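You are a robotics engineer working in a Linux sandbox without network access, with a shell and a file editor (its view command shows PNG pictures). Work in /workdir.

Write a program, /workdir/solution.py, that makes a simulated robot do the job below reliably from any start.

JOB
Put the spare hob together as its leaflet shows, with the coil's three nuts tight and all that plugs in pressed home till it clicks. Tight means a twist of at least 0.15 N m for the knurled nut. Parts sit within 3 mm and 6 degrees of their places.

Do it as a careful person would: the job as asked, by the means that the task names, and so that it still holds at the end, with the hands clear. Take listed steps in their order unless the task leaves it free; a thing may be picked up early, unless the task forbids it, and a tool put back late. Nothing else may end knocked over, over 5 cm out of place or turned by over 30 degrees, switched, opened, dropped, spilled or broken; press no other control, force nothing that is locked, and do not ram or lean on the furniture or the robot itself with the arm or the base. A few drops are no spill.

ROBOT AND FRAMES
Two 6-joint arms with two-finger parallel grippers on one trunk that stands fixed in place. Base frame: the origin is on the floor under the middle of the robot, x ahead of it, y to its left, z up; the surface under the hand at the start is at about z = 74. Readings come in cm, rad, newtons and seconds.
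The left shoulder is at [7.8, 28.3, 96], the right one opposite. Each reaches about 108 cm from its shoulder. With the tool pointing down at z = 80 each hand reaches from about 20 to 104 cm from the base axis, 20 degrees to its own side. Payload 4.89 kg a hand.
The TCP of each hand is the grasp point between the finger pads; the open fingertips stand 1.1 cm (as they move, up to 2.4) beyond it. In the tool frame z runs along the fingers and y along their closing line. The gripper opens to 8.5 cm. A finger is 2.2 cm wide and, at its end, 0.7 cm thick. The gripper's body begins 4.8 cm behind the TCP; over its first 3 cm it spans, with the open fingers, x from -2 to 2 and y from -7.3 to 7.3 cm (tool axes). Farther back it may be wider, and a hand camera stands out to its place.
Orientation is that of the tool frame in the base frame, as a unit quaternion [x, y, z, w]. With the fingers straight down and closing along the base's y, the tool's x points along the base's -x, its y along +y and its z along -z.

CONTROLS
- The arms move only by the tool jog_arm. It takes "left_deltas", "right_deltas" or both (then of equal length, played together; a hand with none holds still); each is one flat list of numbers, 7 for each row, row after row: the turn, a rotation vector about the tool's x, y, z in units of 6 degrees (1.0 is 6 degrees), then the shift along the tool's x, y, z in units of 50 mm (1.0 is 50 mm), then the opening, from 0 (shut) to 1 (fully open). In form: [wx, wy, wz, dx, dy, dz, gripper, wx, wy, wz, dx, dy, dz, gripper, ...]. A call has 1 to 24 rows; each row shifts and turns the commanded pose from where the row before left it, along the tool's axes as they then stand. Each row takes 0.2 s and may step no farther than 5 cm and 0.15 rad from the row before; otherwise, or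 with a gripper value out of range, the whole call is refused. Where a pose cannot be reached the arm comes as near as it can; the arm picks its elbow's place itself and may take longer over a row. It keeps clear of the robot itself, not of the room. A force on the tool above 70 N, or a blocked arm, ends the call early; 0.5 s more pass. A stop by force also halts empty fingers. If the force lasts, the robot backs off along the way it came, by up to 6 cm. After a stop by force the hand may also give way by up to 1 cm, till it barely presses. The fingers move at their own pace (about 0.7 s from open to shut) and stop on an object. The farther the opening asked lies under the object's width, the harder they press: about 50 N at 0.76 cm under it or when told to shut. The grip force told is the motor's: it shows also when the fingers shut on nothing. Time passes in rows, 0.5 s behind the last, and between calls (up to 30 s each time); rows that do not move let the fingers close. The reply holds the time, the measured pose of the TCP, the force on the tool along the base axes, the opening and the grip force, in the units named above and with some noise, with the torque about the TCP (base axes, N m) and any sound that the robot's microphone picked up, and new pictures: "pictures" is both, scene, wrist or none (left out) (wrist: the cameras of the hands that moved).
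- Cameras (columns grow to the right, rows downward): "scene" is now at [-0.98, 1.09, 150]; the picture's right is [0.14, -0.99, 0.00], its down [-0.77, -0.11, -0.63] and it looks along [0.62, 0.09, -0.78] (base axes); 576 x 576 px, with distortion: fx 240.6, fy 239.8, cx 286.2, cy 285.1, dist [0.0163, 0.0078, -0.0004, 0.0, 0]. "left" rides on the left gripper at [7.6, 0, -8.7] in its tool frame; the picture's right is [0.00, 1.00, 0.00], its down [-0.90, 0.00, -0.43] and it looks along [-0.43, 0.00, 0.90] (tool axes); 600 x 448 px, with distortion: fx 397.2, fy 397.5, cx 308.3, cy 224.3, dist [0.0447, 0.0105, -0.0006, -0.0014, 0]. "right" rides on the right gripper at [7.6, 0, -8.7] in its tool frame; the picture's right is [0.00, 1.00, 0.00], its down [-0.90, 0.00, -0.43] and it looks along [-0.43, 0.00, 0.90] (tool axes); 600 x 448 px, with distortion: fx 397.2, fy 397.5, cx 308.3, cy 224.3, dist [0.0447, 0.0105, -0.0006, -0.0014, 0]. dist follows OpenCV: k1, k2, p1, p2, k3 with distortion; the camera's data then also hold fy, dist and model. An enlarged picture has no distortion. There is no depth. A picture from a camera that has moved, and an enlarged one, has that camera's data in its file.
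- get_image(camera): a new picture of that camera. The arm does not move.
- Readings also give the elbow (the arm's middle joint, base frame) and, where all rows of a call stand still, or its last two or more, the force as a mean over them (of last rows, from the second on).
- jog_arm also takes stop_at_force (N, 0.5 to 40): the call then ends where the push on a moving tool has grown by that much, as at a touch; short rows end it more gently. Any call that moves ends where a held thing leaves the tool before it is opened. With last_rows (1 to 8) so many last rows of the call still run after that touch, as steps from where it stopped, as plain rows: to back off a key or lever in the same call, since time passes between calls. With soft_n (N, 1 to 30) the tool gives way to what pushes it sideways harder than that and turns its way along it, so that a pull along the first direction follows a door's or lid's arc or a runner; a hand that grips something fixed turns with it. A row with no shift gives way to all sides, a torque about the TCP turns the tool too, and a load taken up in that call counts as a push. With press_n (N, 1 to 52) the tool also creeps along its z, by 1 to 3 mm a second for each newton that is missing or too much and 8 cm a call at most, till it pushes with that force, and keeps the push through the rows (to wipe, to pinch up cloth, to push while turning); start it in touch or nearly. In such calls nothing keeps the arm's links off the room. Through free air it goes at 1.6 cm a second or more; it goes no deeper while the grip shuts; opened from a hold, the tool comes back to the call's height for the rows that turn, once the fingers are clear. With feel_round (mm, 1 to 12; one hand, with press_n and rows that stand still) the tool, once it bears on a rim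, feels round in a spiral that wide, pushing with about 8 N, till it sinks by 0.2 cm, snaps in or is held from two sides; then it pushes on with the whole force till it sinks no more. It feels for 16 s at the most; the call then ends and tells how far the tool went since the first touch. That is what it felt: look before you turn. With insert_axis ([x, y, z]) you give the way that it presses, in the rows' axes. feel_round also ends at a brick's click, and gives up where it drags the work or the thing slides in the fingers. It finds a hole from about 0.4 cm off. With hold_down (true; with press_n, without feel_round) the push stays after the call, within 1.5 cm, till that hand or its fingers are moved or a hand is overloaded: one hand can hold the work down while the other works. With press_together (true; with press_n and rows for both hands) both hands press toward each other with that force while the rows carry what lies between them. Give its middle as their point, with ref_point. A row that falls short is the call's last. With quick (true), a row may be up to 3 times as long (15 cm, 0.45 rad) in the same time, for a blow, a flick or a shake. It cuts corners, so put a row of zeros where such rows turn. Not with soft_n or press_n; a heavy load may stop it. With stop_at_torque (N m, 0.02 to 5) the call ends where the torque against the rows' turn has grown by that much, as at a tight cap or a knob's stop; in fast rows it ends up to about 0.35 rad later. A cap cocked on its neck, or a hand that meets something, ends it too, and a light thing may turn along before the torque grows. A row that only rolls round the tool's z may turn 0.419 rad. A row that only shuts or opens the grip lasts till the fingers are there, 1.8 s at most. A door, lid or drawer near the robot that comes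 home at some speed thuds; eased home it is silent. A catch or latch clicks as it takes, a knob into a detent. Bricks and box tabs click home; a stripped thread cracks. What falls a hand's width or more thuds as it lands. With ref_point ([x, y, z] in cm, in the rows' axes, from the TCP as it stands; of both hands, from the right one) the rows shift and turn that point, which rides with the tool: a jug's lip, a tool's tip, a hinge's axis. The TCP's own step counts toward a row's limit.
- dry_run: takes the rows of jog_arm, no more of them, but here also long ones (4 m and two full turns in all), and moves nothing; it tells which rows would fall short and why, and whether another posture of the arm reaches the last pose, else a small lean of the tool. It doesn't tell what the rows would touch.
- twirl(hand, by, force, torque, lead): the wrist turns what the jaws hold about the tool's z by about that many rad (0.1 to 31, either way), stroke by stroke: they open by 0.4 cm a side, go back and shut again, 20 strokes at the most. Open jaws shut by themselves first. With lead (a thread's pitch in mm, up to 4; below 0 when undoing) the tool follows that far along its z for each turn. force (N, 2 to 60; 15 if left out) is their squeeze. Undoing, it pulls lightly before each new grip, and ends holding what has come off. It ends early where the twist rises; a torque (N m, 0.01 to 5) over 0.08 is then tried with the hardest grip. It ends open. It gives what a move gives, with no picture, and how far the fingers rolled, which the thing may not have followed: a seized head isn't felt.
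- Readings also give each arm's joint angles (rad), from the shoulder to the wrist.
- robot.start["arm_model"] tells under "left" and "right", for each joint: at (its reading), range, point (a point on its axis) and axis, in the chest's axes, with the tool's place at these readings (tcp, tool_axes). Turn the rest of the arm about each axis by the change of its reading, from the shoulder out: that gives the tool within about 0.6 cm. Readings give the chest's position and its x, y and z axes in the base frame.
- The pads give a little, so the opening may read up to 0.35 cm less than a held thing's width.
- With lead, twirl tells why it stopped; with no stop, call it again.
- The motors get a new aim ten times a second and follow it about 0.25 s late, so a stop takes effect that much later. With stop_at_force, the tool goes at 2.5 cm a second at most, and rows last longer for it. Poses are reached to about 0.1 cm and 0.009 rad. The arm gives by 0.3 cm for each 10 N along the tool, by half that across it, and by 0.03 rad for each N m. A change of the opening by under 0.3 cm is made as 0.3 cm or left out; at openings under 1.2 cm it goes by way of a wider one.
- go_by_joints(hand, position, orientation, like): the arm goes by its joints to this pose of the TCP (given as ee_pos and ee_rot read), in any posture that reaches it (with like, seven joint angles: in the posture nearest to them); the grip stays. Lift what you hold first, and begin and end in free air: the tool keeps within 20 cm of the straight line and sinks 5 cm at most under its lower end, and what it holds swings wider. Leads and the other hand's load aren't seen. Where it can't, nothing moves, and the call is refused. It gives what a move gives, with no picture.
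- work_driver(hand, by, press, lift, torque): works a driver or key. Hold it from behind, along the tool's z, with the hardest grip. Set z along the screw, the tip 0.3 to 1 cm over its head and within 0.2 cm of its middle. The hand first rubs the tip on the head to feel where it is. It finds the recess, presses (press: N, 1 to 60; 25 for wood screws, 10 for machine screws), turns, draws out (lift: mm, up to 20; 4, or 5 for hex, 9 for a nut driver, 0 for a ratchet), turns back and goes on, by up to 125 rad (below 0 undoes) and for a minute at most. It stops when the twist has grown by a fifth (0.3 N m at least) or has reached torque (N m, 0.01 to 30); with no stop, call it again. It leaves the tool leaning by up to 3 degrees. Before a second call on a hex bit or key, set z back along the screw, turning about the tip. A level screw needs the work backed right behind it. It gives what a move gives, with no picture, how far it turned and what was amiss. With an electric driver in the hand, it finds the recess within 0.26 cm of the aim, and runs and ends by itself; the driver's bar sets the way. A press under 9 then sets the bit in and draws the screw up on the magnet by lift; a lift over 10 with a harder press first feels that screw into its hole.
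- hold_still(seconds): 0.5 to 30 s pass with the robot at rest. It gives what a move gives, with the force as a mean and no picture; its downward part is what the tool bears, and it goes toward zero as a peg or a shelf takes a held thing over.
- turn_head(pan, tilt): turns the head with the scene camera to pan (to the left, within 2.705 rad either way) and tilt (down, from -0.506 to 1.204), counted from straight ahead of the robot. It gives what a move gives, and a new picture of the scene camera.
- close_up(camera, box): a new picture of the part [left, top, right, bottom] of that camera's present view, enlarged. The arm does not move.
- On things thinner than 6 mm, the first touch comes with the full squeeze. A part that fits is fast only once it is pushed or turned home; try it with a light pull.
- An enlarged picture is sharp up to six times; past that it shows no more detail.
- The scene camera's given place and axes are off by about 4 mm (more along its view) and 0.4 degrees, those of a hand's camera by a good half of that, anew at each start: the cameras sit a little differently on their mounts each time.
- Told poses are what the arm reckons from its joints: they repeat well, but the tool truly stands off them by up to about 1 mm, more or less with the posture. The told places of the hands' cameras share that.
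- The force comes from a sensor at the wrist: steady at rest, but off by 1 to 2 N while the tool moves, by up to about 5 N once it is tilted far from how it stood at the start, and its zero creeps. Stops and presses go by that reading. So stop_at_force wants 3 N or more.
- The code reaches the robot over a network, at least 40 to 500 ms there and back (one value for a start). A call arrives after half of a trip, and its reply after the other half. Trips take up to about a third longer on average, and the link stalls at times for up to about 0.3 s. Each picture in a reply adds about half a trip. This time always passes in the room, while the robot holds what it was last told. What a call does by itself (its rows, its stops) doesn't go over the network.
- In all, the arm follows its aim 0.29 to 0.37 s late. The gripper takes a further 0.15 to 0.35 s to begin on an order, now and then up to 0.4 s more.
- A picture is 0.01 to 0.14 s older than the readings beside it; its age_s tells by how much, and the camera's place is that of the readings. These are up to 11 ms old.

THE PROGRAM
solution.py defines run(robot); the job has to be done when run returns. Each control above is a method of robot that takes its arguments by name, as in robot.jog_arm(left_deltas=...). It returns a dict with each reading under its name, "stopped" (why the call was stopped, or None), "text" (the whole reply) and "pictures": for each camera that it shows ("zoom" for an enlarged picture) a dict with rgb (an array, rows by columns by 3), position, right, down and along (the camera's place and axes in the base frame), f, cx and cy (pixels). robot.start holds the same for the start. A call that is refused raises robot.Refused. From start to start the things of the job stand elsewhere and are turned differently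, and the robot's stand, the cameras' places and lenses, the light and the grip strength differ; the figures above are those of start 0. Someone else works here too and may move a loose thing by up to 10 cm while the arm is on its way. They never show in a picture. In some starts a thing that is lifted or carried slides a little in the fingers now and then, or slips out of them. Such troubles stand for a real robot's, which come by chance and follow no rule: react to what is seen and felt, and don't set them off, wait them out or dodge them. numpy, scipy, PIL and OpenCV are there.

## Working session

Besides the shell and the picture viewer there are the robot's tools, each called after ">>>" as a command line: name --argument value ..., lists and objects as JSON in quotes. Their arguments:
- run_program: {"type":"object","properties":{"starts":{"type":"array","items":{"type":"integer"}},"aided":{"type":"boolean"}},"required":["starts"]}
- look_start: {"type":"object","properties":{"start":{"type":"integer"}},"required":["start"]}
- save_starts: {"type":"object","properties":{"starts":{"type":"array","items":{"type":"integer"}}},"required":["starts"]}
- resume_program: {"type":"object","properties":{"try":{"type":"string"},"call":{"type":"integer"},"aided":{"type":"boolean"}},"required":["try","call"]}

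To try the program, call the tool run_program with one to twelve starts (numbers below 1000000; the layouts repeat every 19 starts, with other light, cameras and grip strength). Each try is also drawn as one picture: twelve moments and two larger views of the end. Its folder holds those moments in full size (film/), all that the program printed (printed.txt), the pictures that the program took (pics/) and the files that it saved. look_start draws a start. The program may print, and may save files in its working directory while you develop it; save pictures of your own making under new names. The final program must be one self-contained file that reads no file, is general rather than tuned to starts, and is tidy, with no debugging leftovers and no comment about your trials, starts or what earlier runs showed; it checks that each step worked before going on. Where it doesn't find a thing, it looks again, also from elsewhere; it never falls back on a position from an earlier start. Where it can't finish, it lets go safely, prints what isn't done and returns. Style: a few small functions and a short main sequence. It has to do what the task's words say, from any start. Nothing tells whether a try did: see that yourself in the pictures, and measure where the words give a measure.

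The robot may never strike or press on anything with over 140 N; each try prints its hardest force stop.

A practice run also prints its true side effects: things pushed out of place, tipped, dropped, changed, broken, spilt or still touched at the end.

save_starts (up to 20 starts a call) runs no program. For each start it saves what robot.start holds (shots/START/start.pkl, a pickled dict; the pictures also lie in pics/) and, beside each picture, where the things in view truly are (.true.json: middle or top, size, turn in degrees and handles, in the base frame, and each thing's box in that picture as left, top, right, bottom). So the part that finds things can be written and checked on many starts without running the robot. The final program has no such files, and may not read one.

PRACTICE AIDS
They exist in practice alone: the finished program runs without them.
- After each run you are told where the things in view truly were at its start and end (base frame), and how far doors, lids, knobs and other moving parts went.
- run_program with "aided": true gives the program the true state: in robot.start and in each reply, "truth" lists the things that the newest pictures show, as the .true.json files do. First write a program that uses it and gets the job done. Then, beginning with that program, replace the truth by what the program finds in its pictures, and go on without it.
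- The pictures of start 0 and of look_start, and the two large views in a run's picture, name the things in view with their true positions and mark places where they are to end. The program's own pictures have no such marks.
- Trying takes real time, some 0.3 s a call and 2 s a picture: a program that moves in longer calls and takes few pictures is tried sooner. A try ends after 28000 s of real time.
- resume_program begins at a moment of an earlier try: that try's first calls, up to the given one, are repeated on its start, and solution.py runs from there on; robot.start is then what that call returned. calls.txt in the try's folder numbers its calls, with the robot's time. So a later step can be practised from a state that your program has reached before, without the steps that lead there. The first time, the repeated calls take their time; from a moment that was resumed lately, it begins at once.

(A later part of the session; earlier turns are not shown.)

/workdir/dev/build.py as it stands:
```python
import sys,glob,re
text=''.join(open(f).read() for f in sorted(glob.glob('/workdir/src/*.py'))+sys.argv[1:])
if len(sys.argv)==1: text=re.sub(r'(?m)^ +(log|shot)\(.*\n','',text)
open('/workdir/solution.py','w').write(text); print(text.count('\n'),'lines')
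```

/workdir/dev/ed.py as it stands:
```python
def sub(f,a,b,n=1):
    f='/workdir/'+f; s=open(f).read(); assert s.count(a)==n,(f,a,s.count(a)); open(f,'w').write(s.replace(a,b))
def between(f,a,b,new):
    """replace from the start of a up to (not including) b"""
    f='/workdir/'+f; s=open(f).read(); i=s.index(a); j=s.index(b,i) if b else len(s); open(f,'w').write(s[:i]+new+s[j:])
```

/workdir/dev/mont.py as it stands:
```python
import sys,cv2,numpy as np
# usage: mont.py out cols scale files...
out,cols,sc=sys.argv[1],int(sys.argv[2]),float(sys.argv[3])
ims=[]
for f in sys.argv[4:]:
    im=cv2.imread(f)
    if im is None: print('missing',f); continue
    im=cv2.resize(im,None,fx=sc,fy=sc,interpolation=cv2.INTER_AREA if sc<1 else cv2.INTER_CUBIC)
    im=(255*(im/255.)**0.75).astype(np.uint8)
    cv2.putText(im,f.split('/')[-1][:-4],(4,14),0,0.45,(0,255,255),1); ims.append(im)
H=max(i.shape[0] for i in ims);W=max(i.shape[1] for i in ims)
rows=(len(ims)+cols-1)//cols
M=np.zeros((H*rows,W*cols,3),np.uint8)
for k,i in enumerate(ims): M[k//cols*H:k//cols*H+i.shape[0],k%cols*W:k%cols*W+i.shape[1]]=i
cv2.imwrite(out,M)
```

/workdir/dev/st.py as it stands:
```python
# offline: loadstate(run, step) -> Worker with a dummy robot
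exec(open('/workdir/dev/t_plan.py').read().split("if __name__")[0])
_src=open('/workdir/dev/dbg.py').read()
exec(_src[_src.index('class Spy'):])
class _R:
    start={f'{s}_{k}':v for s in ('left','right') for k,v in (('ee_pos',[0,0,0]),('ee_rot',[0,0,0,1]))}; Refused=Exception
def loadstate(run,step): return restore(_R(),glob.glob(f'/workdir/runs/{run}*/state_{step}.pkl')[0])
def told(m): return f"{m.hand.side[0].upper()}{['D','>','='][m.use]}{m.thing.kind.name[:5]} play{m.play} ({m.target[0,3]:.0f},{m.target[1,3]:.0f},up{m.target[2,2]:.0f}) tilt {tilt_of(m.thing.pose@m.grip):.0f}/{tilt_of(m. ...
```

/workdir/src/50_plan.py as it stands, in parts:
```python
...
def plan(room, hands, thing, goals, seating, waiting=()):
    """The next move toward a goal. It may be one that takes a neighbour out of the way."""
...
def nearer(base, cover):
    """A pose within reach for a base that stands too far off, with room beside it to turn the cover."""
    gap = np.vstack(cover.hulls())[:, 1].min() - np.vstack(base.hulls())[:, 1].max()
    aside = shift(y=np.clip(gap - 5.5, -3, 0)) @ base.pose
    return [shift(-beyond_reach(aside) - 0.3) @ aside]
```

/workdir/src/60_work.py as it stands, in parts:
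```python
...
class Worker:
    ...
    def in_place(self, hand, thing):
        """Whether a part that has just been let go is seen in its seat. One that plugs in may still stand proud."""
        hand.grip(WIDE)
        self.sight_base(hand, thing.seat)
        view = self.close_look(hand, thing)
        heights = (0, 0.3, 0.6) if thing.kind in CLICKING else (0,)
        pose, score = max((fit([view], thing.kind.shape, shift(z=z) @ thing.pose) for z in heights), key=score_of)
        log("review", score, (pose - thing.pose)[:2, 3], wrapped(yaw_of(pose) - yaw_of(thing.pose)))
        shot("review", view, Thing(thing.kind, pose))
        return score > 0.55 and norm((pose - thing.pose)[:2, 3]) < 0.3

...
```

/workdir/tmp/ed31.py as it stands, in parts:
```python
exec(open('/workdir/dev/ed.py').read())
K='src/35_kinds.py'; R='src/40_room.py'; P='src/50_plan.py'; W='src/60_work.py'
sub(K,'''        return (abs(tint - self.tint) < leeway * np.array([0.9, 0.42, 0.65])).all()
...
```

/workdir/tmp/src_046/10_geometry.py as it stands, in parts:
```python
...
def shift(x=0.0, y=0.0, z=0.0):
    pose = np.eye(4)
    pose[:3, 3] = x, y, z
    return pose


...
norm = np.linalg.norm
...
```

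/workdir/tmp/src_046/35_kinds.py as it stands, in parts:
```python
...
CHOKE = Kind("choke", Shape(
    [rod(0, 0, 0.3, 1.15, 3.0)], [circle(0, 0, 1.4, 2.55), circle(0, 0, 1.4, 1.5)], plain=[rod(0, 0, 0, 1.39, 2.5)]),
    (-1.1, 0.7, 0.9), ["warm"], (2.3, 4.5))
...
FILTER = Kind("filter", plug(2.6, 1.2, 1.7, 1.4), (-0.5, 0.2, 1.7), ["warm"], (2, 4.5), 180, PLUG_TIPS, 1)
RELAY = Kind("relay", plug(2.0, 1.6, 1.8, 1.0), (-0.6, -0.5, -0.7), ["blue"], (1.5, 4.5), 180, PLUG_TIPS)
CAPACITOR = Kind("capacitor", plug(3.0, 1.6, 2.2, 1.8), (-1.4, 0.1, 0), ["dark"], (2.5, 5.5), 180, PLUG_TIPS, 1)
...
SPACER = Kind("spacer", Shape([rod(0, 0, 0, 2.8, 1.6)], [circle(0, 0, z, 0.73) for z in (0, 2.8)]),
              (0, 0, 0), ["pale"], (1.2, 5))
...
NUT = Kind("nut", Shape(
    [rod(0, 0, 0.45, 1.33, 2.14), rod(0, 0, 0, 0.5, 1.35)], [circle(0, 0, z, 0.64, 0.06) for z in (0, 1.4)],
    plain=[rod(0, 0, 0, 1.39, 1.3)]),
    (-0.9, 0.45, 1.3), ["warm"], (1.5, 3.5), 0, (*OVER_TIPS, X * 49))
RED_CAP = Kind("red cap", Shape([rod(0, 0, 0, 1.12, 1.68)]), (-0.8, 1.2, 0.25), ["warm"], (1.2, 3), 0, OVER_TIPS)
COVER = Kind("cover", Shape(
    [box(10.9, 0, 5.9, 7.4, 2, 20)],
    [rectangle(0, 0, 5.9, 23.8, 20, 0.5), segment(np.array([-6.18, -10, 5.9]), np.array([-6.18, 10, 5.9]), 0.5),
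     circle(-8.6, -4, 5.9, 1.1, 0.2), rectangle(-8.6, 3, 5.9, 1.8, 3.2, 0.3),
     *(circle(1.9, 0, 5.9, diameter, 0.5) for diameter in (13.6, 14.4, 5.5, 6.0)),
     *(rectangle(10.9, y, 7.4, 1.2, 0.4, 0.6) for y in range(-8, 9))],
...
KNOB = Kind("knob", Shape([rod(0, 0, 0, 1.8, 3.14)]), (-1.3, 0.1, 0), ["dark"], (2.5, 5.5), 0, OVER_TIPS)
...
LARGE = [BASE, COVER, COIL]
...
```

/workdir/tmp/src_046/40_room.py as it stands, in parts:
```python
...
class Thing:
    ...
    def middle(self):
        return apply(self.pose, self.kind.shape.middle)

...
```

>>> resume_program --try "046_start82" --call 635

```text
start 82: the program ran to its end; ended at 1210 s after 67 calls; force stops 0; side effects: none; picture: runs/050_start82/film.png
truly, at the start (base frame, cm): fan middle [73.7, -19.7, 74.7], turned -148.0 degrees; heat sink middle [65.6, -28.8, 75.2], turned -7.0 degrees; copper choke middle [53.5, 18.2, 74.7], turned -96.0 degrees; copper coil middle [88.5, -12.2, 74.9], turned -91.0 degrees; white spacer middle [76.4, -10.0, 75.4], turned 12.0 degrees; white spacer middle [46.4, -32.8, 75.4], turned 82.0 degrees; white spacer middle [65.8, 0.2, 75.4], turned 130.0 degrees; glass-topped cover middle [82.6, 43.6, 77.7], turned -106.0 degrees; black capacitor middle [55.4, -11.1, 74.8], turned 142.0 degrees; black capacitor middle [53.5, -0.7, 74.8], turned -10.0 degrees; blue relay middle [59.3, -2.9, 74.9], turned -38.0 degrees; yellow filter middle [73.7, -35.1, 74.6], turned -112.0 degrees; fuse middle [65.8, 47.8, 75.2], turned -90.0 degrees; control board middle [59.6, 43.5, 75.2], turned 60.0 degrees; knurled nut middle [57.5, 9.9, 74.7], turned -118.0 degrees; knurled nut middle [84.6, -23.9, 74.7], turned -171.0 degrees
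truly, at the end (base frame, cm): fan middle [84.4, 19.6, 75.8], turned -180.0 degrees; heat sink middle [85.8, 7.8, 76.3], turned -90.0 degrees; copper choke middle [78.5, 19.3, 75.8], turned -172.0 degrees; copper coil middle [80.3, 13.3, 78.7], turned -90.0 degrees; white spacer middle [74.8, 5.8, 76.5], turned 4.0 degrees; white spacer middle [74.7, 20.8, 76.5], turned 79.0 degrees; glass-topped cover middle [82.6, 43.6, 77.7], turned -106.0 degrees; black capacitor middle [81.5, 7.4, 76.2], turned 90.0 degrees; black capacitor middle [78.0, 7.4, 76.2], turned -89.0 degrees; control board middle [68.4, 13.3, 78.6], turned -90.0 degrees; knurled nut middle [86.9, 13.4, 79.0], turned -130.0 degrees; knurled nut middle [84.6, -23.9, 74.7], turned -171.0 degrees; knurled nut middle [99.3, -19.1, 74.7], turned -163.0 degrees; red heat sensor middle [94.1, -27.8, 74.5], turned -120.0 degrees; hob knob middle [61.5, -9.7, 74.9], turned 134.0 degrees
False
ALL DONE
```

```bash
cd /workdir; grep -v "^  \[s" runs/050_start82/log.txt | cut -c1-220
```

```text
base 0.65 [-0.11 -0.03 -0.03] [ 0.31 -0.07 -0.07]
review 0.54 [ 0.01 -0.01] -0.04
HUNT coil [80.24 13.23 78.94] 1.00
spotted [(0.72, 80.2, 13.2, 79.2, 1.0), (0.72, 80.2, 13.2, 79.2, 1.0), (0.72, 80.2, 13.2, 79.2, 1.0), (0.72, 80.2, 13.2, 79.2, 1.0)]
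best 0.72 [80.22 13.18 79.17] 1.00

found base 0.73 [-0.04  0.04] -0.09
MOVE left coil 2 0.60 [80.22 13.18 79.17] [79.31 13.28]
sight coil 0.67 [-0.05 -0.  ] 0.12
grip 0.03 2.19 2.20 41.00
gripped 0.67 [0.07 0.07] 0.27
held 0.79 0.05 [-0.   -0.    0.01] [0.2  0.04 0.19]
base 0.69 [ 0.06 -0.05 -0.09] [-0.01 -0.07  0.05]
aim [-0.01  0.01] [-0.2   0.06 -0.13]
lowered 0.22 [-0.9, -0.5, 2.0] False
depth [ 0.03 -0.01 -0.05] [0.11, 0.01, 0.02]
seated False -0.05
base 0.72 [ 0.02  0.02 -0.04] [ 0.35 -0.29  0.01]
review 0.72 [ 0. -0.] 0.09
MOVE left nut 2 0.60 [57.44 10.07 74.7 ] [86.8  13.22]
sight nut 0.85 [ 0.07 -0.11] 1.03
collar 1.33 0.24
grip -0.04 2.13 2.14 33.20
gripped 0.83 [-0.01 -0.03] 0.00
held 0.88 0.09 [ 0.02 -0.   -0.05] [ 0.  -1.6 -0. ]
base 0.73 [ 0.11  0.03 -0.05] [ 0.21 -0.28 -0.05]
aim [ 0.02 -0.06] [ 0.   -0.   -0.03]
lowered -0.05 [0.7, 0.1, -1.9] True
depth [-0.01  0.07 -0.05] [0.06, -0.02, 0.0]
   #695 twirl fingers rolled: 16.005 / strokes: 7
twirl 0.35 [-0.5, -0.5, -0.3] 3.21
   #697 twirl fingers rolled: 16.005 / strokes: 7
twirl 0.04 [-0.3, -0.5, -0.4] 3.21
   #699 twirl fingers rolled: 5.742 / strokes: 5 / stopped: the twist at the wrist rose to the torque asked for
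twirl 0.04 [-0.4, -0.7, -0.5] 3.15
seated True 0.04
```

```bash
cd /workdir && for f in runs/0[2-5]*/log.txt; do awk -v f=$f '/^MOVE/{m=$3} /^review/{if($2<0.66) print $2,m,f}' $f; done | sort -n; cat > dev/t_prep.py <<'E'
# offline: pull the base nearer with loose parts scattered in front of it
exec(open('/workdir/dev/st.py').read())
rng=np.random.default_rng(1)
for trial in range(14):
    w=loadstate('048_start75',0); room=w.room; base=w.base; base.seat=None
    base.pose=shift(*(np.array([87+rng.uniform(-1,2),13.23])-base.middle[:2]))@base.pose
    small=[t for t in room.things if t.kind in (NUT,RELAY,SPACER,CAPACITOR,FILTER,RED_CAP,CHOKE,KNOB)]
    for t in [t for t in small if t.kind is RELAY]+list(rng.choice(small,3,replace=False)):
        for _ in range(200):
            p=np.array([rng.uniform(60,71),rng.uniform(-2,27)])
            if all(norm(o.middle[:2]-p)>o.kind.shape.radius+4.2 for o in room.things if o is not t and o.kind not in LARGE):
                t.pose=shift(*(p-t.middle[:2]))@t.pose; break
    cover=next(t for t in room.things if t.kind is COVER); out=[]; t0=time.time()
    for _ in range(14):
        try: m=plan(room,w.hands,base,nearer(base,cover),False)
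        except Trouble as e: out.append(f'FAIL {e}'); break
        out.append(told(m).split(' play')[0]+f'{m.target[:2,3].round()}'); m.thing.pose=m.target
        if m.thing is base: break
    print(trial,f'{time.time()-t0:.0f}s',*out,flush=True)
E
timeout 400 python3 dev/t_prep.py
```

```text
0.48 coil runs/021_start32/log.txt
0.49 knob runs/035_start59/log.txt
0.52 coil runs/021_start32/log.txt
0.52 coil runs/021_start56/log.txt
0.52 coil runs/023_start42/log.txt
0.53 coil runs/021_start56/log.txt
0.54  runs/050_start82/log.txt
0.64 coil runs/023_start44/log.txt
0.65 coil runs/021_start34/log.txt
0.65 coil runs/027_start39/log.txt
0.65 cover runs/030_start46/log.txt
0 1s L>nut[58.  6.] L>nut[66.  2.] L>nut[54. 12.] LDbase[80. 11.]
1 0s L>space[58.  6.] L>relay[56. 14.] LDbase[80. 11.]
2 0s L>relay[56. 12.] L>nut[54.  6.] LDbase[80. 11.]
3 1s L>nut[60.  8.] L>choke[56. 16.] L>filte[67.  5.] L>filte[66.  2.] L>filte[56.  2.] LDbase[80. 11.]
4 1s L>nut[58.  6.] L>relay[56. 14.] L>space[66.  4.] L>space[64.  2.] L>nut[60. 10.] LDbase[80. 11.]
5 0s L>nut[58.  8.] L>capac[56. 16.] LDbase[80. 11.]
6 1s L>nut[58.  8.] L>capac[56.  0.] L>nut[56. 14.] LDbase[80. 11.]
7 0s L>nut[60. 10.] LDbase[80. 11.]
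8 0s L>nut[56. 12.] L>space[60.  8.] LDbase[80. 11.]
9 1s L>space[56. 16.] L>relay[66.  4.] L>relay[56.  2.] LDbase[80. 11.]
10 1s L>nut[58.  6.] L>nut[56. 14.] L>capac[64.  2.] LDbase[80. 11.]
11 0s L>nut[58.  6.] L>space[56. 14.] LDbase[80. 11.]
12 0s L>nut[56. 12.] L>knob[60.  8.] LDbase[80. 11.]
13 0s L>nut[56. 12.] LDbase[80. 11.]
```

```bash
cd /workdir && python3 - <<'E'
exec(open('/workdir/dev/ed.py').read())
sub('src/60_work.py','return score > 0.55 and norm((pose - thing.pose)[:2, 3]) < 0.3','return score > 0.58 and norm((pose - thing.pose)[:2, 3]) < 0.3')
E
python3 dev/build.py && python3 -m py_compile solution.py && python3 dev/lint.py; cp solution.py tmp/solution_051.py; diff tmp/solution_046.py solution.py
```

```text
1844 lines
1268c1268
<     outline = cKDTree(apply(thing.pose, thing.kind.shape.skin)[:, :2])
---
>     outline = cKDTree(apply(goals[0] if thing.kind is BASE else thing.pose, thing.kind.shape.skin)[:, :2])
1272c1272
<     for hemmed, count in itertools.product((False, True), range(min(len(loose), 4) + 1)):
---
>     for hemmed, count in itertools.product((False, True), range(min(len(loose), 6) + 1)):
1557c1557
<         return score > 0.55 and norm((pose - thing.pose)[:2, 3]) < 0.3
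---
>         return score > 0.58 and norm((pose - thing.pose)[:2, 3]) < 0.3
1634,1638c1634,1641
<     def rub(self, hand):
<         """Bear down on the load and move it round a small circle, so that it slips off any ledge."""
<         start = hand.pose
<         borne = shift(*10 * hand.give()) @ start
<         hand.move(borne, *(shift(*point) @ borne for point in circle(0, 0, 0, 0.4)[:, :3]), borne, start, stride=0.3)
---
>     def rub(self, hand, tool):
>         """Bear down on the load and move it round a small circle, until it has slipped off every ledge."""
>         for _ in range(4):
>             start, borne = hand.pose, shift(*10 * hand.give()) @ hand.pose
>             ring = (shift(*point) @ borne for point in circle(0, 0, 0, 0.4)[:, :3])
>             hand.move(borne, *ring, borne, start, stride=0.3)
>             if self.lower(hand, tool, 5) < 0.09:
>                 return
1644,1645c1647
<             self.rub(hand)
<             self.lower(hand, tool, 5)
---
>             self.rub(hand, tool)
1768a1771,1779
>     def next_move(self, thing, goals, seating):
>         """The next move that brings a thing toward one of some goals. None if there is no way."""
>         try:
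>             return plan(self.room, self.hands, thing, goals, seating)
>         except Trouble as trouble:
>             print(f"Looking again: {trouble}.")
>             self.room.shunned = []
>             return None
> 
1774c1785
<         for _ in range(8):
---
>         for _ in range(14):
1778c1789,1794
<             self.attempt(plan(self.room, self.hands, self.base, nearer(self.base, self.find(COVER)), False))
---
>             move = self.next_move(self.base, nearer(self.base, self.find(COVER)), False)
>             if move:
>                 self.attempt(move)
>             else:
>                 for hand in self.go_round(self.base.middle - 12 * X, BASE):
>                     self.room.inspect(hand)
1781,1790d1796
<     def next_move(self, thing, step):
<         """The next move for a step's part or for one that has to come off the base. None if there is no way."""
<         due = thing.kind is step[0] or thing.kind is CRADLE
<         goals = seats(self.base.pose, step) if due else Planner(self.room, self.hands, thing).spots(UPRIGHT)
<         try:
<             return plan(self.room, self.hands, thing, goals, due)
<         except Trouble as trouble:
<             print(f"Looking again: {trouble}.")
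<             return None
< 
1795,1797c1801,1803
<             thing = next(iter(self.strays()), None) or self.find(kind)
<             goal = next(filter(thing.sits_in, seats(self.base.pose, step)), None)
<             if goal is not None and thing.kind is kind and kind not in (*CLICKING, NUT):
---
>             thing, goals = next(iter(self.strays()), None) or self.find(kind), seats(self.base.pose, step)
>             goal, due = next(filter(thing.sits_in, goals), None), thing.kind in (kind, CRADLE)
>             if goal is not None and due and kind not in (*CLICKING, NUT, COIL):
1799c1805
<             move = self.next_move(thing, step)
---
>             move = self.next_move(thing, goals if due else Planner(self.room, self.hands, thing).spots(UPRIGHT), due)
1801d1806
<                 self.room.shunned = []
```

>>> run_program --starts '[85,86,87,88,89,90,91,92,93,94]'

```text
start 85: the program ran to its end; ended at 1650 s after 762 calls; force stops 0; side effects: none; picture: runs/051_start85/film.png
truly, at the start (base frame, cm): fan middle [97.5, -27.7, 74.7], turned 119.0 degrees; heat sink middle [55.5, -29.7, 75.2], turned -176.0 degrees; copper choke middle [67.9, 31.4, 74.7], turned 65.0 degrees; copper coil middle [93.8, -9.4, 74.9], turned -89.0 degrees; white spacer middle [75.5, -24.5, 75.4], turned -37.0 degrees; white spacer middle [67.1, -17.1, 75.4], turned -114.0 degrees; white spacer middle [64.4, -23.5, 75.4], turned 136.0 degrees; glass-topped cover middle [88.1, 42.8, 77.7], turned -73.0 degrees; black capacitor middle [83.8, -22.9, 74.8], turned 133.0 degrees; black capacitor middle [80.7, -29.3, 74.8], turned -62.0 degrees; blue relay middle [100.0, 4.4, 74.9], turned 156.0 degrees; yellow filter middle [55.4, -5.0, 74.6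], turned 158.0 degrees; fuse middle [70.8, 47.8, 75.2], turned -90.0 degrees; control board middle [57.0, 35.2, 75.2], turned -107.0 degrees; knurled nut middle [74.7, -18.9, 74.7], turned -39.0 degrees; knurled nut middle [71.1, -25.9, 74.7], turned -79.0 degrees
truly, at the end (base frame, cm): fan middle [86.5, 19.6, 75.8], turned 90.0 degrees; copper choke middle [80.7, 19.4, 75.8], turned -6.0 degrees; copper coil middle [82.5, 13.4, 78.7], turned -90.0 degrees; white spacer middle [76.9, 20.9, 76.5], turned -106.0 degrees; glass-topped cover middle [79.0, 13.4, 78.6], turned -90.0 degrees; black capacitor middle [83.6, 7.4, 76.2], turned -90.0 degrees; blue relay middle [84.7, 13.4, 76.0], turned 90.0 degrees; yellow filter middle [80.7, 13.4, 76.0], turned 90.0 degrees; fuse middle [76.1, 13.5, 76.5], turned -90.0 degrees; control board middle [70.5, 13.5, 78.6], turned -90.0 degrees; knurled nut middle [76.9, 21.0, 79.0], turned -37.0 degrees; knurled nut middle [76.8, 6.0, 79.0], turned -43.0 degrees; red heat sensor middle [81.5, 13.4, 79.6], turned 105.0 degrees; hob knob middle [70.4, 9.5, 81.7], turned 22.0 degrees
The hob is put together.

start 86: the program ran to its end; ended at 1599 s after 765 calls; force stops 0; side effects: none; picture: runs/051_start86/film.png
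truly, at the start (base frame, cm): fan middle [82.3, -27.1, 74.7], turned 114.0 degrees; heat sink middle [55.4, -22.0, 75.2], turned -16.0 degrees; copper choke middle [95.0, 6.9, 74.7], turned -29.0 degrees; copper coil middle [88.5, -9.2, 74.9], turned -90.0 degrees; white spacer middle [101.5, -30.2, 75.4], turned -104.0 degrees; white spacer middle [55.9, -30.9, 75.4], turned -155.0 degrees; white spacer middle [78.5, -4.6, 75.4], turned 129.0 degrees; glass-topped cover middle [81.3, 38.7, 77.7], turned -100.0 degrees; black capacitor middle [65.5, -3.7, 74.8], turned 7.0 degrees; black capacitor middle [73.1, -23.3, 74.8], turned -95.0 degrees; blue relay middle [59.7, 15.8, 74.9], turned 17.0 degrees; yellow filter middle [67.3, -11.5, 74.6], turned 24.0 degrees; fuse middle [65.8, 47.8, 75.2], turned -90.0 degrees; control board middle [57.1, 25.6, 75.2], turned 114.0 degrees; knurled nut middle [77.1, -9.8, 74.7], turned 169.0 degrees; knurled nut middle [99.5, -18.7, 74.7], turned 145.0 degrees
truly, at the end (base frame, cm): copper choke middle [78.5, 19.4, 75.8], turned -100.0 degrees; copper coil middle [80.3, 13.3, 78.7], turned -90.0 degrees; white spacer middle [86.8, 13.3, 76.5], turned 136.0 degrees; glass-topped cover middle [76.9, 13.3, 78.6], turned -90.0 degrees; black capacitor middle [81.4, 7.3, 76.2], turned -90.0 degrees; blue relay middle [82.6, 13.3, 76.0], turned -90.0 degrees; yellow filter middle [78.5, 13.3, 76.0], turned 90.0 degrees; fuse middle [73.9, 13.3, 76.5], turned 90.0 degrees; control board middle [68.3, 13.4, 78.6], turned -91.0 degrees; knurled nut middle [74.7, 5.9, 79.0], turned 142.0 degrees; knurled nut middle [74.7, 20.9, 79.0], turned 118.0 degrees; knurled nut middle [86.8, 13.3, 79.0], turned 153.0 degrees; hob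 knob middle [68.3, 9.4, 81.7], turned 138.0 degrees
The hob is put together.

start 87: the program ran to its end; ended at 1460 s after 692 calls; force stops 0; side effects: none; picture: runs/051_start87/film.png
truly, at the start (base frame, cm): fan middle [40.7, -25.6, 74.7], turned -112.0 degrees; heat sink middle [67.0, -4.7, 75.2], turned 47.0 degrees; copper choke middle [57.9, -26.1, 74.7], turned -100.0 degrees; copper coil middle [83.9, -11.0, 74.9], turned -90.0 degrees; white spacer middle [71.6, -32.7, 75.4], turned -177.0 degrees; white spacer middle [60.4, -4.3, 75.4], turned 131.0 degrees; white spacer middle [73.9, -5.3, 75.4], turned -177.0 degrees; glass-topped cover middle [79.9, 41.8, 77.7], turned 169.0 degrees; black capacitor middle [52.8, 22.7, 74.8], turned -14.0 degrees; black capacitor middle [59.2, -18.3, 74.8], turned 117.0 degrees; blue relay middle [67.0, -18.1, 74.9], turned -142.0 degrees; yellow filter middle [47.3, 13.1, 74.6], turned 5.0 degrees; fuse middle [60.8, 47.8, 75.2], turned -90.0 degrees; control board middle [54.5, 34.6, 75.2], turned 150.0 degrees; knurled nut middle [56.8, 9.4, 74.7], turned 80.0 degrees; knurled nut middle [88.8, 3.9, 74.7], turned -23.0 degrees
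truly, at the end (base frame, cm): copper coil middle [75.5, 13.4, 78.7], turned -90.0 degrees; glass-topped cover middle [72.0, 13.4, 78.6], turned -90.0 degrees; black capacitor middle [76.5, 7.3, 76.2], turned -90.0 degrees; yellow filter middle [73.6, 13.3, 76.0], turned -90.0 degrees; fuse middle [69.0, 13.3, 76.5], turned 90.0 degrees; control board middle [63.4, 13.4, 78.6], turned -90.0 degrees; knurled nut middle [69.9, 20.9, 79.0], turned 59.0 degrees; knurled nut middle [69.8, 5.9, 79.0], turned -10.0 degrees; hob knob middle [63.4, 9.4, 81.7], turned -165.0 degrees; red fibre washer middle [60.0, -45.7, 74.4], turned -90.0 degrees; red fibre washer middle [60.0, -40.2, 74.4], turned -90.0 degrees; mill drawer middle [63.2, -53.2, 75.9], turned -90.0 degrees
Trying again: the fan is not where it was.
Trying again: the hand does not hold the control board.
The hob is put together.

start 88: the program ran to its end; ended at 2037 s after 956 calls; force stops 0; side effects: none; picture: runs/051_start88/film.png
truly, at the start (base frame, cm): fan middle [66.9, -22.8, 74.7], turned -178.0 degrees; heat sink middle [38.5, -3.8, 75.2], turned 118.0 degrees; copper choke middle [49.6, 14.7, 74.7], turned -80.0 degrees; copper coil middle [78.7, -7.5, 74.9], turned -85.0 degrees; white spacer middle [58.5, -31.2, 75.4], turned 51.0 degrees; white spacer middle [46.8, 6.9, 75.4], turned 52.0 degrees; white spacer middle [60.1, -21.3, 75.4], turned -4.0 degrees; glass-topped cover middle [71.9, 40.7, 77.7], turned -86.0 degrees; black capacitor middle [81.8, -26.3, 74.8], turned 70.0 degrees; black capacitor middle [66.1, -31.4, 74.8], turned -13.0 degrees; blue relay middle [54.9, -7.2, 74.9], turned -142.0 degrees; yellow filter middle [60.2, -6.1, 74.6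], turned -39.0 degrees; control board middle [49.3, 29.5, 75.2], turned 98.0 degrees; knurled nut middle [76.4, -21.1, 74.7], turned -171.0 degrees; knurled nut middle [49.2, -22.2, 74.7], turned 94.0 degrees; knurled nut middle [59.0, -26.5, 74.7], turned 60.0 degrees
truly, at the end (base frame, cm): fan middle [74.4, 19.5, 75.8], turned 180.0 degrees; heat sink middle [75.7, 7.6, 76.3], turned -91.0 degrees; copper choke middle [68.5, 19.3, 75.8], turned -135.0 degrees; copper coil middle [70.4, 13.3, 78.7], turned -90.0 degrees; white spacer middle [64.8, 20.8, 76.5], turned 50.0 degrees; white spacer middle [76.8, 13.3, 76.5], turned 63.0 degrees; white spacer middle [64.7, 5.8, 76.5], turned -7.0 degrees; glass-topped cover middle [74.1, 39.9, 77.7], turned 150.0 degrees; black capacitor middle [71.4, 7.3, 76.2], turned 90.0 degrees; black capacitor middle [67.9, 7.3, 76.3], turned -90.0 degrees; blue relay middle [72.5, 13.3, 76.0], turned 89.0 degrees; yellow filter middle [68.5, 13.3, 76.0], turned -90.0 degrees; control board middle [58.3, 13.4, 78.6], turned -90.0 degrees; knurled nut middle [64.6, 5.8, 79.0], turned 167.0 degrees; knurled nut middle [76.8, 13.3, 79.0], turned 54.0 degrees; knurled nut middle [64.7, 20.8, 79.0], turned 29.0 degrees
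Trying again: the capacitor is not where it was.
Trying again: the capacitor is not where it was.
Trying again: something slipped out of the left hand.
Trying again: the red cap does not sit right.
Stopped: the red cap is nowhere to be seen. Not put in: red cap, cover, knob.

start 89: the program ran to its end; ended at 1869 s after 845 calls; force stops 0; side effects: none; picture: runs/051_start89/film.png
truly, at the start (base frame, cm): fan middle [88.2, -25.7, 74.7], turned -103.0 degrees; heat sink middle [56.0, -23.6, 75.2], turned -33.0 degrees; copper choke middle [52.1, -9.6, 74.7], turned 160.0 degrees; copper coil middle [87.0, -10.4, 74.9], turned -100.0 degrees; white spacer middle [60.6, 12.0, 75.4], turned 37.0 degrees; white spacer middle [54.2, 0.0, 75.4], turned -68.0 degrees; white spacer middle [60.7, -2.8, 75.4], turned -166.0 degrees; glass-topped cover middle [81.4, 42.6, 77.7], turned -20.0 degrees; black capacitor middle [60.5, 19.1, 74.8], turned -53.0 degrees; black capacitor middle [74.1, -23.5, 74.8], turned 81.0 degrees; blue relay middle [67.4, -31.6, 74.9], turned -10.0 degrees; yellow filter middle [75.2, -5.3, 74.6], turned -84.0 degrees; fuse middle [65.8, 47.8, 75.2], turned -90.0 degrees; control board middle [48.9, 30.4, 75.2], turned -163.0 degrees; knurled nut middle [68.1, -4.0, 74.7], turned -171.0 degrees; knurled nut middle [70.8, -18.4, 74.7], turned -31.0 degrees
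truly, at the end (base frame, cm): white spacer middle [74.6, 5.5, 76.5], turned 37.0 degrees; glass-topped cover middle [76.8, 13.1, 78.6], turned -90.0 degrees; black capacitor middle [81.3, 7.1, 76.2], turned -90.0 degrees; fuse middle [73.8, 13.1, 76.6], turned -90.0 degrees; control board middle [68.2, 13.1, 78.6], turned -90.0 degrees; hob knob middle [68.2, 9.1, 81.7], turned 134.0 degrees
Trying again: the heat sink is not where it was.
Trying again: something slipped out of the left hand.
Trying again: something slipped out of the left hand.
Trying again: the cover is not where it was.
Trying again: something slipped out of the left hand.
Trying again: something slipped out of the left hand.
The hob is put together.

start 90: the program ran to its end; ended at 1438 s after 695 calls; force stops 0; side effects: none; picture: runs/051_start90/film.png
truly, at the start (base frame, cm): fan middle [67.8, 1.2, 74.7], turned -36.0 degrees; heat sink middle [46.6, -6.5, 75.2], turned -153.0 degrees; copper choke middle [79.9, -26.4, 74.7], turned 120.0 degrees; copper coil middle [84.3, -4.6, 74.9], turned -94.0 degrees; white spacer middle [45.6, 4.0, 75.4], turned -102.0 degrees; white spacer middle [53.1, 8.0, 75.4], turned -73.0 degrees; white spacer middle [57.7, -18.8, 75.4], turned -119.0 degrees; glass-topped cover middle [76.9, 43.6, 77.7], turned 78.0 degrees; black capacitor middle [53.0, -15.0, 74.8], turned -112.0 degrees; black capacitor middle [76.1, -16.5, 74.8], turned 164.0 degrees; blue relay middle [89.3, 9.9, 74.9], turned 12.0 degrees; yellow filter middle [59.1, 2.6, 74.6], turned -1.0 degrees; fuse middle [60.8, 52.8, 75.2], turned -90.0 degrees; control board middle [44.5, 26.3, 75.2], turned 119.0 degrees; knurled nut middle [97.6,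 -13.3, 74.7], turned 13.0 degrees; knurled nut middle [48.3, -20.8, 74.7], turned 23.0 degrees
truly, at the end (base frame, cm): fan middle [79.3, 24.6, 75.8], turned 1.0 degrees; copper coil middle [75.4, 18.4, 78.7], turned -90.0 degrees; white spacer middle [81.9, 18.4, 76.5], turned -90.0 degrees; white spacer middle [69.7, 26.0, 76.5], turned -74.0 degrees; glass-topped cover middle [71.9, 18.4, 78.6], turned -90.0 degrees; blue relay middle [77.5, 18.4, 76.0], turned -90.0 degrees; yellow filter middle [73.5, 18.4, 76.0], turned -90.0 degrees; fuse middle [68.9, 18.5, 76.6], turned -90.0 degrees; control board middle [63.3, 18.4, 78.6], turned -90.0 degrees; hob knob middle [63.3, 14.4, 81.7], turned 104.0 degrees; red fibre washer middle [60.0, -40.7, 74.4], turned -90.0 degrees; red fibre washer middle [60.0, -35.2, 74.4], turned -90.0 degrees; mill drawer middle [63.2, -48.2, 75.9], turned -90.0 degrees
The hob is put together.

start 91: the program ran to its end; ended at 1728 s after 809 calls; force stops 0; side effects: none; picture: runs/051_start91/film.png
truly, at the start (base frame, cm): fan middle [79.0, -8.1, 74.7], turned 80.0 degrees; heat sink middle [79.3, 2.6, 75.2], turned -83.0 degrees; copper choke middle [70.7, -11.7, 74.7], turned -108.0 degrees; copper coil middle [94.5, -3.2, 74.9], turned -87.0 degrees; white spacer middle [64.9, 15.4, 75.4], turned 60.0 degrees; white spacer middle [61.8, -10.8, 75.4], turned 138.0 degrees; white spacer middle [96.4, -32.7, 75.4], turned -122.0 degrees; glass-topped cover middle [86.0, 48.7, 77.7], turned -91.0 degrees; black capacitor middle [55.2, 5.0, 74.8], turned 122.0 degrees; black capacitor middle [77.8, -23.1, 74.8], turned 13.0 degrees; blue relay middle [74.0, 33.3, 74.9], turned 72.0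 degrees; yellow filter middle [64.4, -16.0, 74.6], turned -73.0 degrees; fuse middle [70.8, 52.8, 75.2], turned -90.0 degrees; control board middle [55.5, 50.6, 75.2], turned 136.0 degrees; knurled nut middle [67.2, -21.5, 74.7], turned -110.0 degrees; knurled nut middle [83.2, -14.8, 74.7], turned -118.0 degrees
truly, at the end (base frame, cm): heat sink middle [89.9, 12.7, 76.3], turned 90.0 degrees; copper coil middle [84.6, 18.3, 78.7], turned -90.0 degrees; white spacer middle [79.0, 10.8, 76.5], turned 75.0 degrees; glass-topped cover middle [81.1, 18.3, 78.6], turned -90.0 degrees; black capacitor middle [85.7, 12.3, 76.2], turned 90.0 degrees; blue relay middle [86.8, 18.3, 76.1], turned 90.0 degrees; fuse middle [78.2, 18.3, 76.5], turned 90.0 degrees; control board middle [72.6, 18.4, 78.6], turned -90.0 degrees; hob knob middle [72.6, 14.4, 81.7], turned 143.0 degrees
Trying again: the hand does not hold the relay.
Trying again: something slipped out of the left hand.
The hob is put together.

start 92: the program ran to its end; ended at 1672 s after 830 calls; force stops 0; side effects: none; picture: runs/051_start92/film.png
truly, at the start (base frame, cm): fan middle [92.9, -18.1, 74.7], turned 28.0 degrees; heat sink middle [60.8, -12.6, 75.2], turned 175.0 degrees; copper choke middle [66.0, -6.7, 74.7], turned 151.0 degrees; copper coil middle [77.2, -9.1, 74.9], turned -92.0 degrees; white spacer middle [89.3, -27.0, 75.4], turned 178.0 degrees; white spacer middle [64.8, -21.4, 75.4], turned -93.0 degrees; white spacer middle [68.1, -35.5, 75.4], turned -149.0 degrees; glass-topped cover middle [70.2, 37.7, 77.7], turned 178.0 degrees; black capacitor middle [51.4, 21.5, 74.8], turned 59.0 degrees; black capacitor middle [52.6, -14.9, 74.8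], turned -24.0 degrees; blue relay middle [83.4, 17.8, 74.9], turned 157.0 degrees; yellow filter middle [75.4, -21.2, 74.6], turned 3.0 degrees; fuse middle [55.8, 47.8, 75.2], turned -90.0 degrees; control board middle [45.9, 5.0, 75.2], turned -14.0 degrees; knurled nut middle [60.6, -23.5, 74.7], turned 40.0 degrees; knurled nut middle [70.2, -30.8, 74.7], turned -166.0 degrees
truly, at the end (base frame, cm): heat sink middle [75.7, 7.7, 76.3], turned -90.0 degrees; copper choke middle [68.6, 19.3, 75.8], turned 140.0 degrees; copper coil middle [70.4, 13.3, 78.7], turned -90.0 degrees; glass-topped cover middle [66.9, 13.3, 78.6], turned -91.0 degrees; black capacitor middle [71.4, 7.3, 76.2], turned 89.0 degrees; blue relay middle [72.6, 13.3, 76.0], turned 90.0 degrees; fuse middle [63.9, 13.3, 76.5], turned 90.0 degrees; control board middle [58.3, 13.4, 78.6], turned -91.0 degrees; red heat sensor middle [69.4, 13.3, 79.6], turned -159.0 degrees; hob knob middle [58.3, 9.4, 81.7], turned -148.0 degrees; red fibre washer middle [55.0, -45.7, 74.4], turned -90.0 degrees; red fibre washer middle [55.0, -40.2, 74.4], turned -90.0 degrees; mill drawer middle [58.2, -53.2, 75.9], turned -90.0 degrees; small thumb nut middle [61.0, -45.7, 74.7], turned -90.0 degrees; small thumb nut middle [61.0, -40.2, 74.7], turned -90.0 degrees
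Trying again: something slipped out of the left hand.
Trying again: something slipped out of the left hand.
Trying again: something slipped out of the right hand.
The hob is put together.

start 93: the program ran to its end; ended at 1828 s after 698 calls; force stops 0; side effects: none; picture: runs/051_start93/film.png
truly, at the start (base frame, cm): fan middle [98.1, -7.1, 74.7], turned 84.0 degrees; heat sink middle [52.7, -7.7, 75.2], turned 100.0 degrees; copper choke middle [47.1, 20.1, 74.7], turned 19.0 degrees; copper coil middle [83.6, 6.1, 74.9], turned -91.0 degrees; white spacer middle [62.6, 8.6, 75.4], turned 1.0 degrees; white spacer middle [72.3, 14.4, 75.4], turned -141.0 degrees; white spacer middle [59.0, 7.4, 75.4], turned -57.0 degrees; glass-topped cover middle [78.5, 57.7, 77.7], turned -172.0 degrees; black capacitor middle [65.7, 1.0, 74.8], turned -178.0 degrees; black capacitor middle [77.6, -6.8, 74.8], turned 94.0 degrees; blue relay middle [63.5, -4.0, 74.9], turned -52.0 degrees; yellow filter middle [61.3, -12.7, 74.6], turned -155.0 degrees; fuse middle [60.8, 62.8, 75.2], turned -90.0 degrees; control board middle [47.4, 49.7, 75.2], turned 68.0 degrees; knurled nut middle [73.1, -11.8, 74.7], turned 7.0 degrees; knurled nut middle [58.1, 1.3, 74.7], turned -12.0 degrees
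truly, at the end (base frame, cm): copper choke middle [73.5, 34.3, 75.8], turned 7.0 degrees; copper coil middle [75.4, 28.3, 78.7], turned -90.0 degrees; white spacer middle [69.8, 20.8, 76.5], turned -140.0 degrees; glass-topped cover middle [71.9, 28.4, 78.6], turned -90.0 degrees; fuse middle [68.9, 28.4, 76.5], turned -90.0 degrees; control board middle [63.3, 28.3, 78.6], turned -90.0 degrees; knurled nut middle [69.7, 35.8, 79.0], turned -128.0 degrees; hob knob middle [63.3, 24.3, 81.7], turned 61.0 degrees; mill drawer middle [63.2, -38.2, 75.9], turned -90.0 degrees; red fibre washer middle [60.0, -30.7, 74.4], turned -90.0 degrees
Trying again: the hand does not hold the filter.
The hob is put together.

start 94: the program ran to its end; ended at 1618 s after 774 calls; force stops 0; side effects: none; picture: runs/051_start94/film.png
truly, at the start (base frame, cm): fan middle [81.5, -16.1, 74.7], turned -9.0 degrees; heat sink middle [71.4, -4.3, 75.2], turned 50.0 degrees; copper choke middle [74.4, -25.3, 74.7], turned 132.0 degrees; copper coil middle [94.9, -13.3, 74.9], turned -102.0 degrees; white spacer middle [61.6, -10.2, 75.4], turned 146.0 degrees; white spacer middle [63.4, -25.3, 75.4], turned -125.0 degrees; white spacer middle [93.5, -28.0, 75.4], turned -9.0 degrees; glass-topped cover middle [94.3, 39.3, 77.7], turned -5.0 degrees; black capacitor middle [81.9, -28.3, 74.8], turned 165.0 degrees; black capacitor middle [59.7, -4.4, 74.8], turned -76.0 degrees; blue relay middle [66.4, 19.5, 74.9], turned 163.0 degrees; yellow filter middle [75.7, -19.9, 74.6], turned -89.0 degrees; fuse middle [75.8, 47.8, 75.2], turned -90.0 degrees; control board middle [67.5, 40.9, 75.2], turned 86.0 degrees; knurled nut middle [65.5, 6.2,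 74.7], turned -110.0 degrees; knurled nut middle [64.4, 13.0, 74.7], turned -32.0 degrees
truly, at the end (base frame, cm): fan middle [86.2, 17.5, 75.8], turned 0.0 degrees; heat sink middle [87.7, 5.6, 76.3], turned -90.0 degrees; copper coil middle [82.3, 11.2, 78.7], turned -90.0 degrees; white spacer middle [76.5, 18.6, 76.5], turned 147.0 degrees; glass-topped cover middle [78.8, 11.1, 78.6], turned -90.0 degrees; black capacitor middle [80.0, 5.2, 76.2], turned -89.0 degrees; blue relay middle [84.5, 11.2, 76.0], turned 90.0 degrees; fuse middle [75.8, 11.2, 76.5], turned -89.0 degrees; control board middle [70.2, 11.1, 78.6], turned -90.0 degrees; knurled nut middle [88.7, 11.2, 79.0], turned -129.0 degrees; knurled nut middle [76.7, 3.6, 79.0], turned -45.0 degrees; red heat sensor middle [81.3, 11.2, 79.6], turned 172.0 degrees; hob knob middle [70.3, 7.1, 81.7], turned -99.0 degrees
Trying again: something slipped out of the left hand.
The hob is put together.
```

View /workdir/runs/051_start88/film.png

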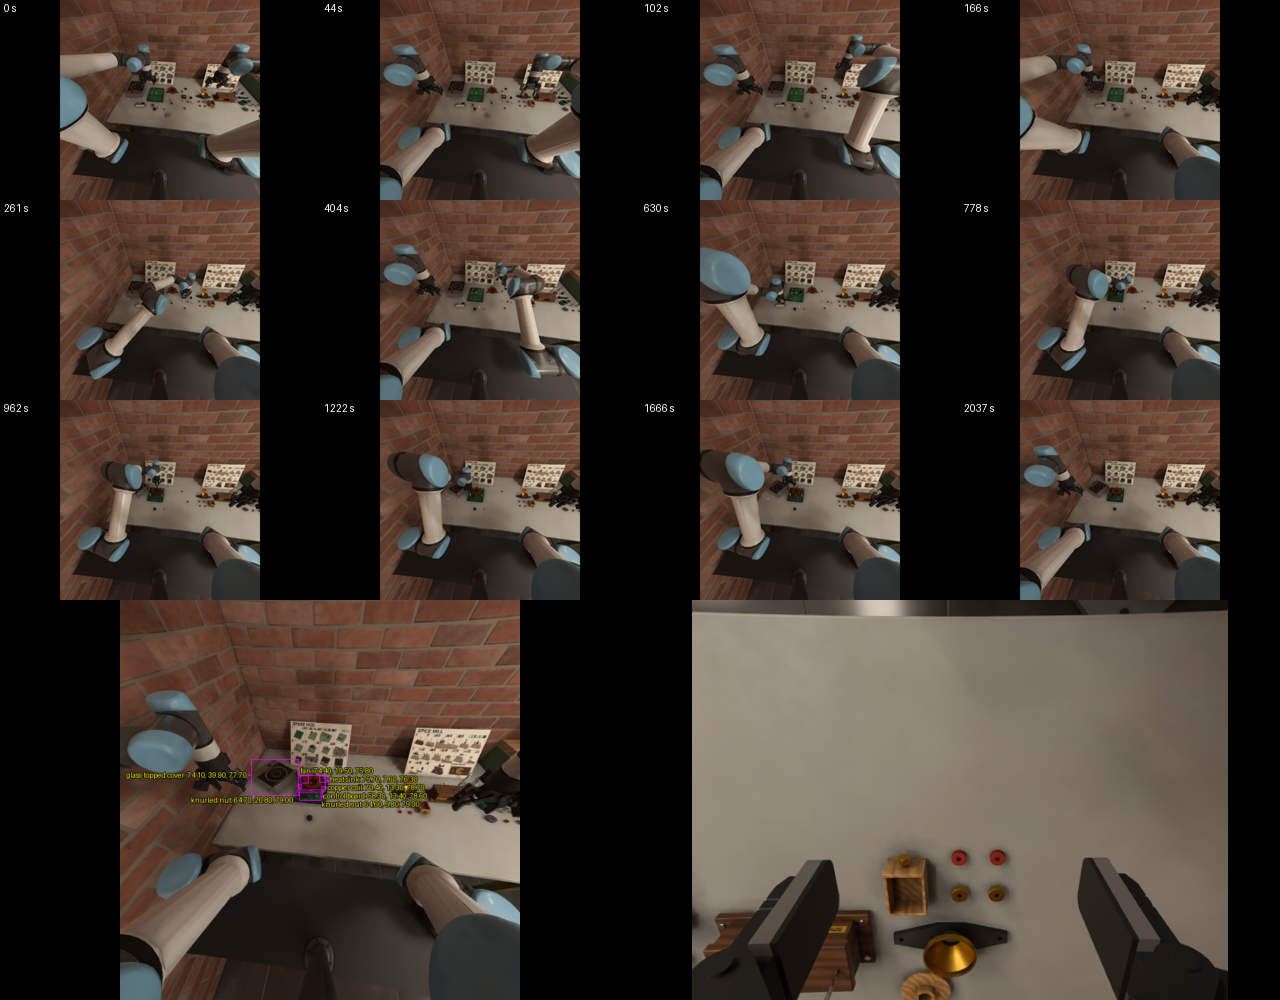

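```bash
cd /workdir; cp -r src tmp/src_051; grep -n twirl runs/051_start88/calls.txt; ls runs/051_start88/pics/*.png | wc -l; ls runs/051_start88/pics/*.png | tail -190 | xargs -n1 basename | cut -d_ -f1 | tr '\n' ' '; cat dev/pic.py
```

```text
638:638 1029.8 s twirl
640:640 1094.2 s twirl
642:642 1131.8 s twirl
660:660 1222.3 s twirl
662:662 1289.0 s twirl
664:664 1326.2 s twirl
685:685 1421.1 s twirl
687:687 1486.8 s twirl
689:689 1524.8 s twirl
415
450 458 466 469 470 481 487 495 500 510 516 519 520 531 538 548 549 550 551 553 558 561 562 572 577 580 581 591 592 595 601 604 605 613 614 616 624 627 628 638 639 641 646 649 650 664 665 667 672 678 679 681 686 690 691 706 711 715 716 732 738 741 742 759 764 767 768 787 788 792 793 795 796 799 800 802 804 805 808 810 812 815 818 819 821 822 825 826 829 830 831 833 834 835 836 837 838 839 841 842 843 845 847 849 850 853 854 856 857 859 860 861 862 863 864 866 867 868 871 872 874 877 878 880 881 884 885 888 889 891 892 893 894 895 897 898 899 900 901 903 904 906 907 909 912 914 916 918 921 923 926 927 928 930 931 932 935 937 938 940 941 943 946 948 950 952 955 957 959 961 964 966 968 971 973 974 976 977 981 982 985 986 987 989 990 991 993 995 996 998 # pic.py RUN firstcall lastcall [cols scale]: montage of the close-ups taken by these calls
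import sys,glob,subprocess
d=glob.glob(f'/workdir/runs/{sys.argv[1]}*')[0]
calls=[int(l.split()[0]) for l in open(d+'/calls.txt') if 'close_up' in l]
pics=sorted(glob.glob(d+'/pics/*_zoom.png'),key=lambda f:int(f.split('/')[-1].split('_')[0]))
print(len(calls),len(pics))
sel=[p for c,p in zip(calls,pics) if int(sys.argv[2])<=c<=int(sys.argv[3])]
print([p.split('/')[-1][:-9] for p in sel])
subprocess.run(['python3','/workdir/dev/mont.py','/workdir/tmp/a.png',*(sys.argv[4:] or ['4','0.5']),*sel])
```

```bash
cd /workdir && sed -n 690,790p runs/051_start88/calls.txt | awk '{printf "%s:%s%s ", $1,$2,($4=="close_up"?"P":"")}'; echo; python3 dev/pic.py 051_start88 690 790 6 0.42
```

```text
690:1526.6 691:1528.0 692:1532.1 693:1535.9 694:1536.2P 695:1537.7 696:1539.5 697:1541.1 698:1542.9 699:1543.2P 700:1545.0 701:1549.3 702:1549.6P 703:1550.0P 704:1551.5 705:1552.5 706:1553.5 707:1555.5 708:1558.1 709:1560.4 710:1563.3 711:1580.7 712:1582.4 713:1584.5 714:1586.8 715:1589.8 716:1591.5 717:1594.4 718:1596.9 719:1598.3 720:1600.2 721:1600.4P 722:1601.0P 723:1603.1 724:1604.5 725:1606.2 726:1606.5P 727:1606.9P 728:1610.9 729:1611.2P 730:1611.5P 731:1617.6 732:1619.0 733:1619.3P 734:1619.8P 735:1628.7 736:1628.9P 737:1633.8 738:1634.1P 739:1634.7P 740:1641.3 741:1642.7 742:1643.0P 743:1647.9 744:1648.2P 745:1652.3 746:1652.6P 747:1658.7 748:1660.3 749:1660.5P 750:1665.8 751:1666.1P 752:1666.4P 753:1670.5 754:1670.8P 755:1671.2P 756:1677.2 757:1678.6 758:1679.0P 759:1679.4P 760:1688.5 761:1691.1 762:1691.3P 763:1691.8P 764:1692.3P 765:1695.4 766:1695.6P 767:1696.1P 768:1696.6P 769:1697.1P 770:1697.5P 771:1697.9P 772:1698.3P 773:1701.3 774:1701.5P 775:1702.0P 776:1702.4P 777:1705.7 778:1706.0P 779:1709.1 780:1709.3P 781:1712.4 782:1712.6P 783:1713.1P 784:1717.9 785:1720.5 786:1720.7P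 787:1721.3P 788:1724.2 789:1724.5P 790:1725.0P 
412 412
['759', '764', '767', '768', '787', '788', '792', '793', '795', '796', '799', '800', '802', '804', '805', '808', '810', '812', '815', '818', '819', '821', '822', '825', '826', '829', '830', '831', '833', '834', '835', '836', '837', '838', '839', '841', '842', '843', '845', '847', '849', '850', '853', '854', '856', '857']
```

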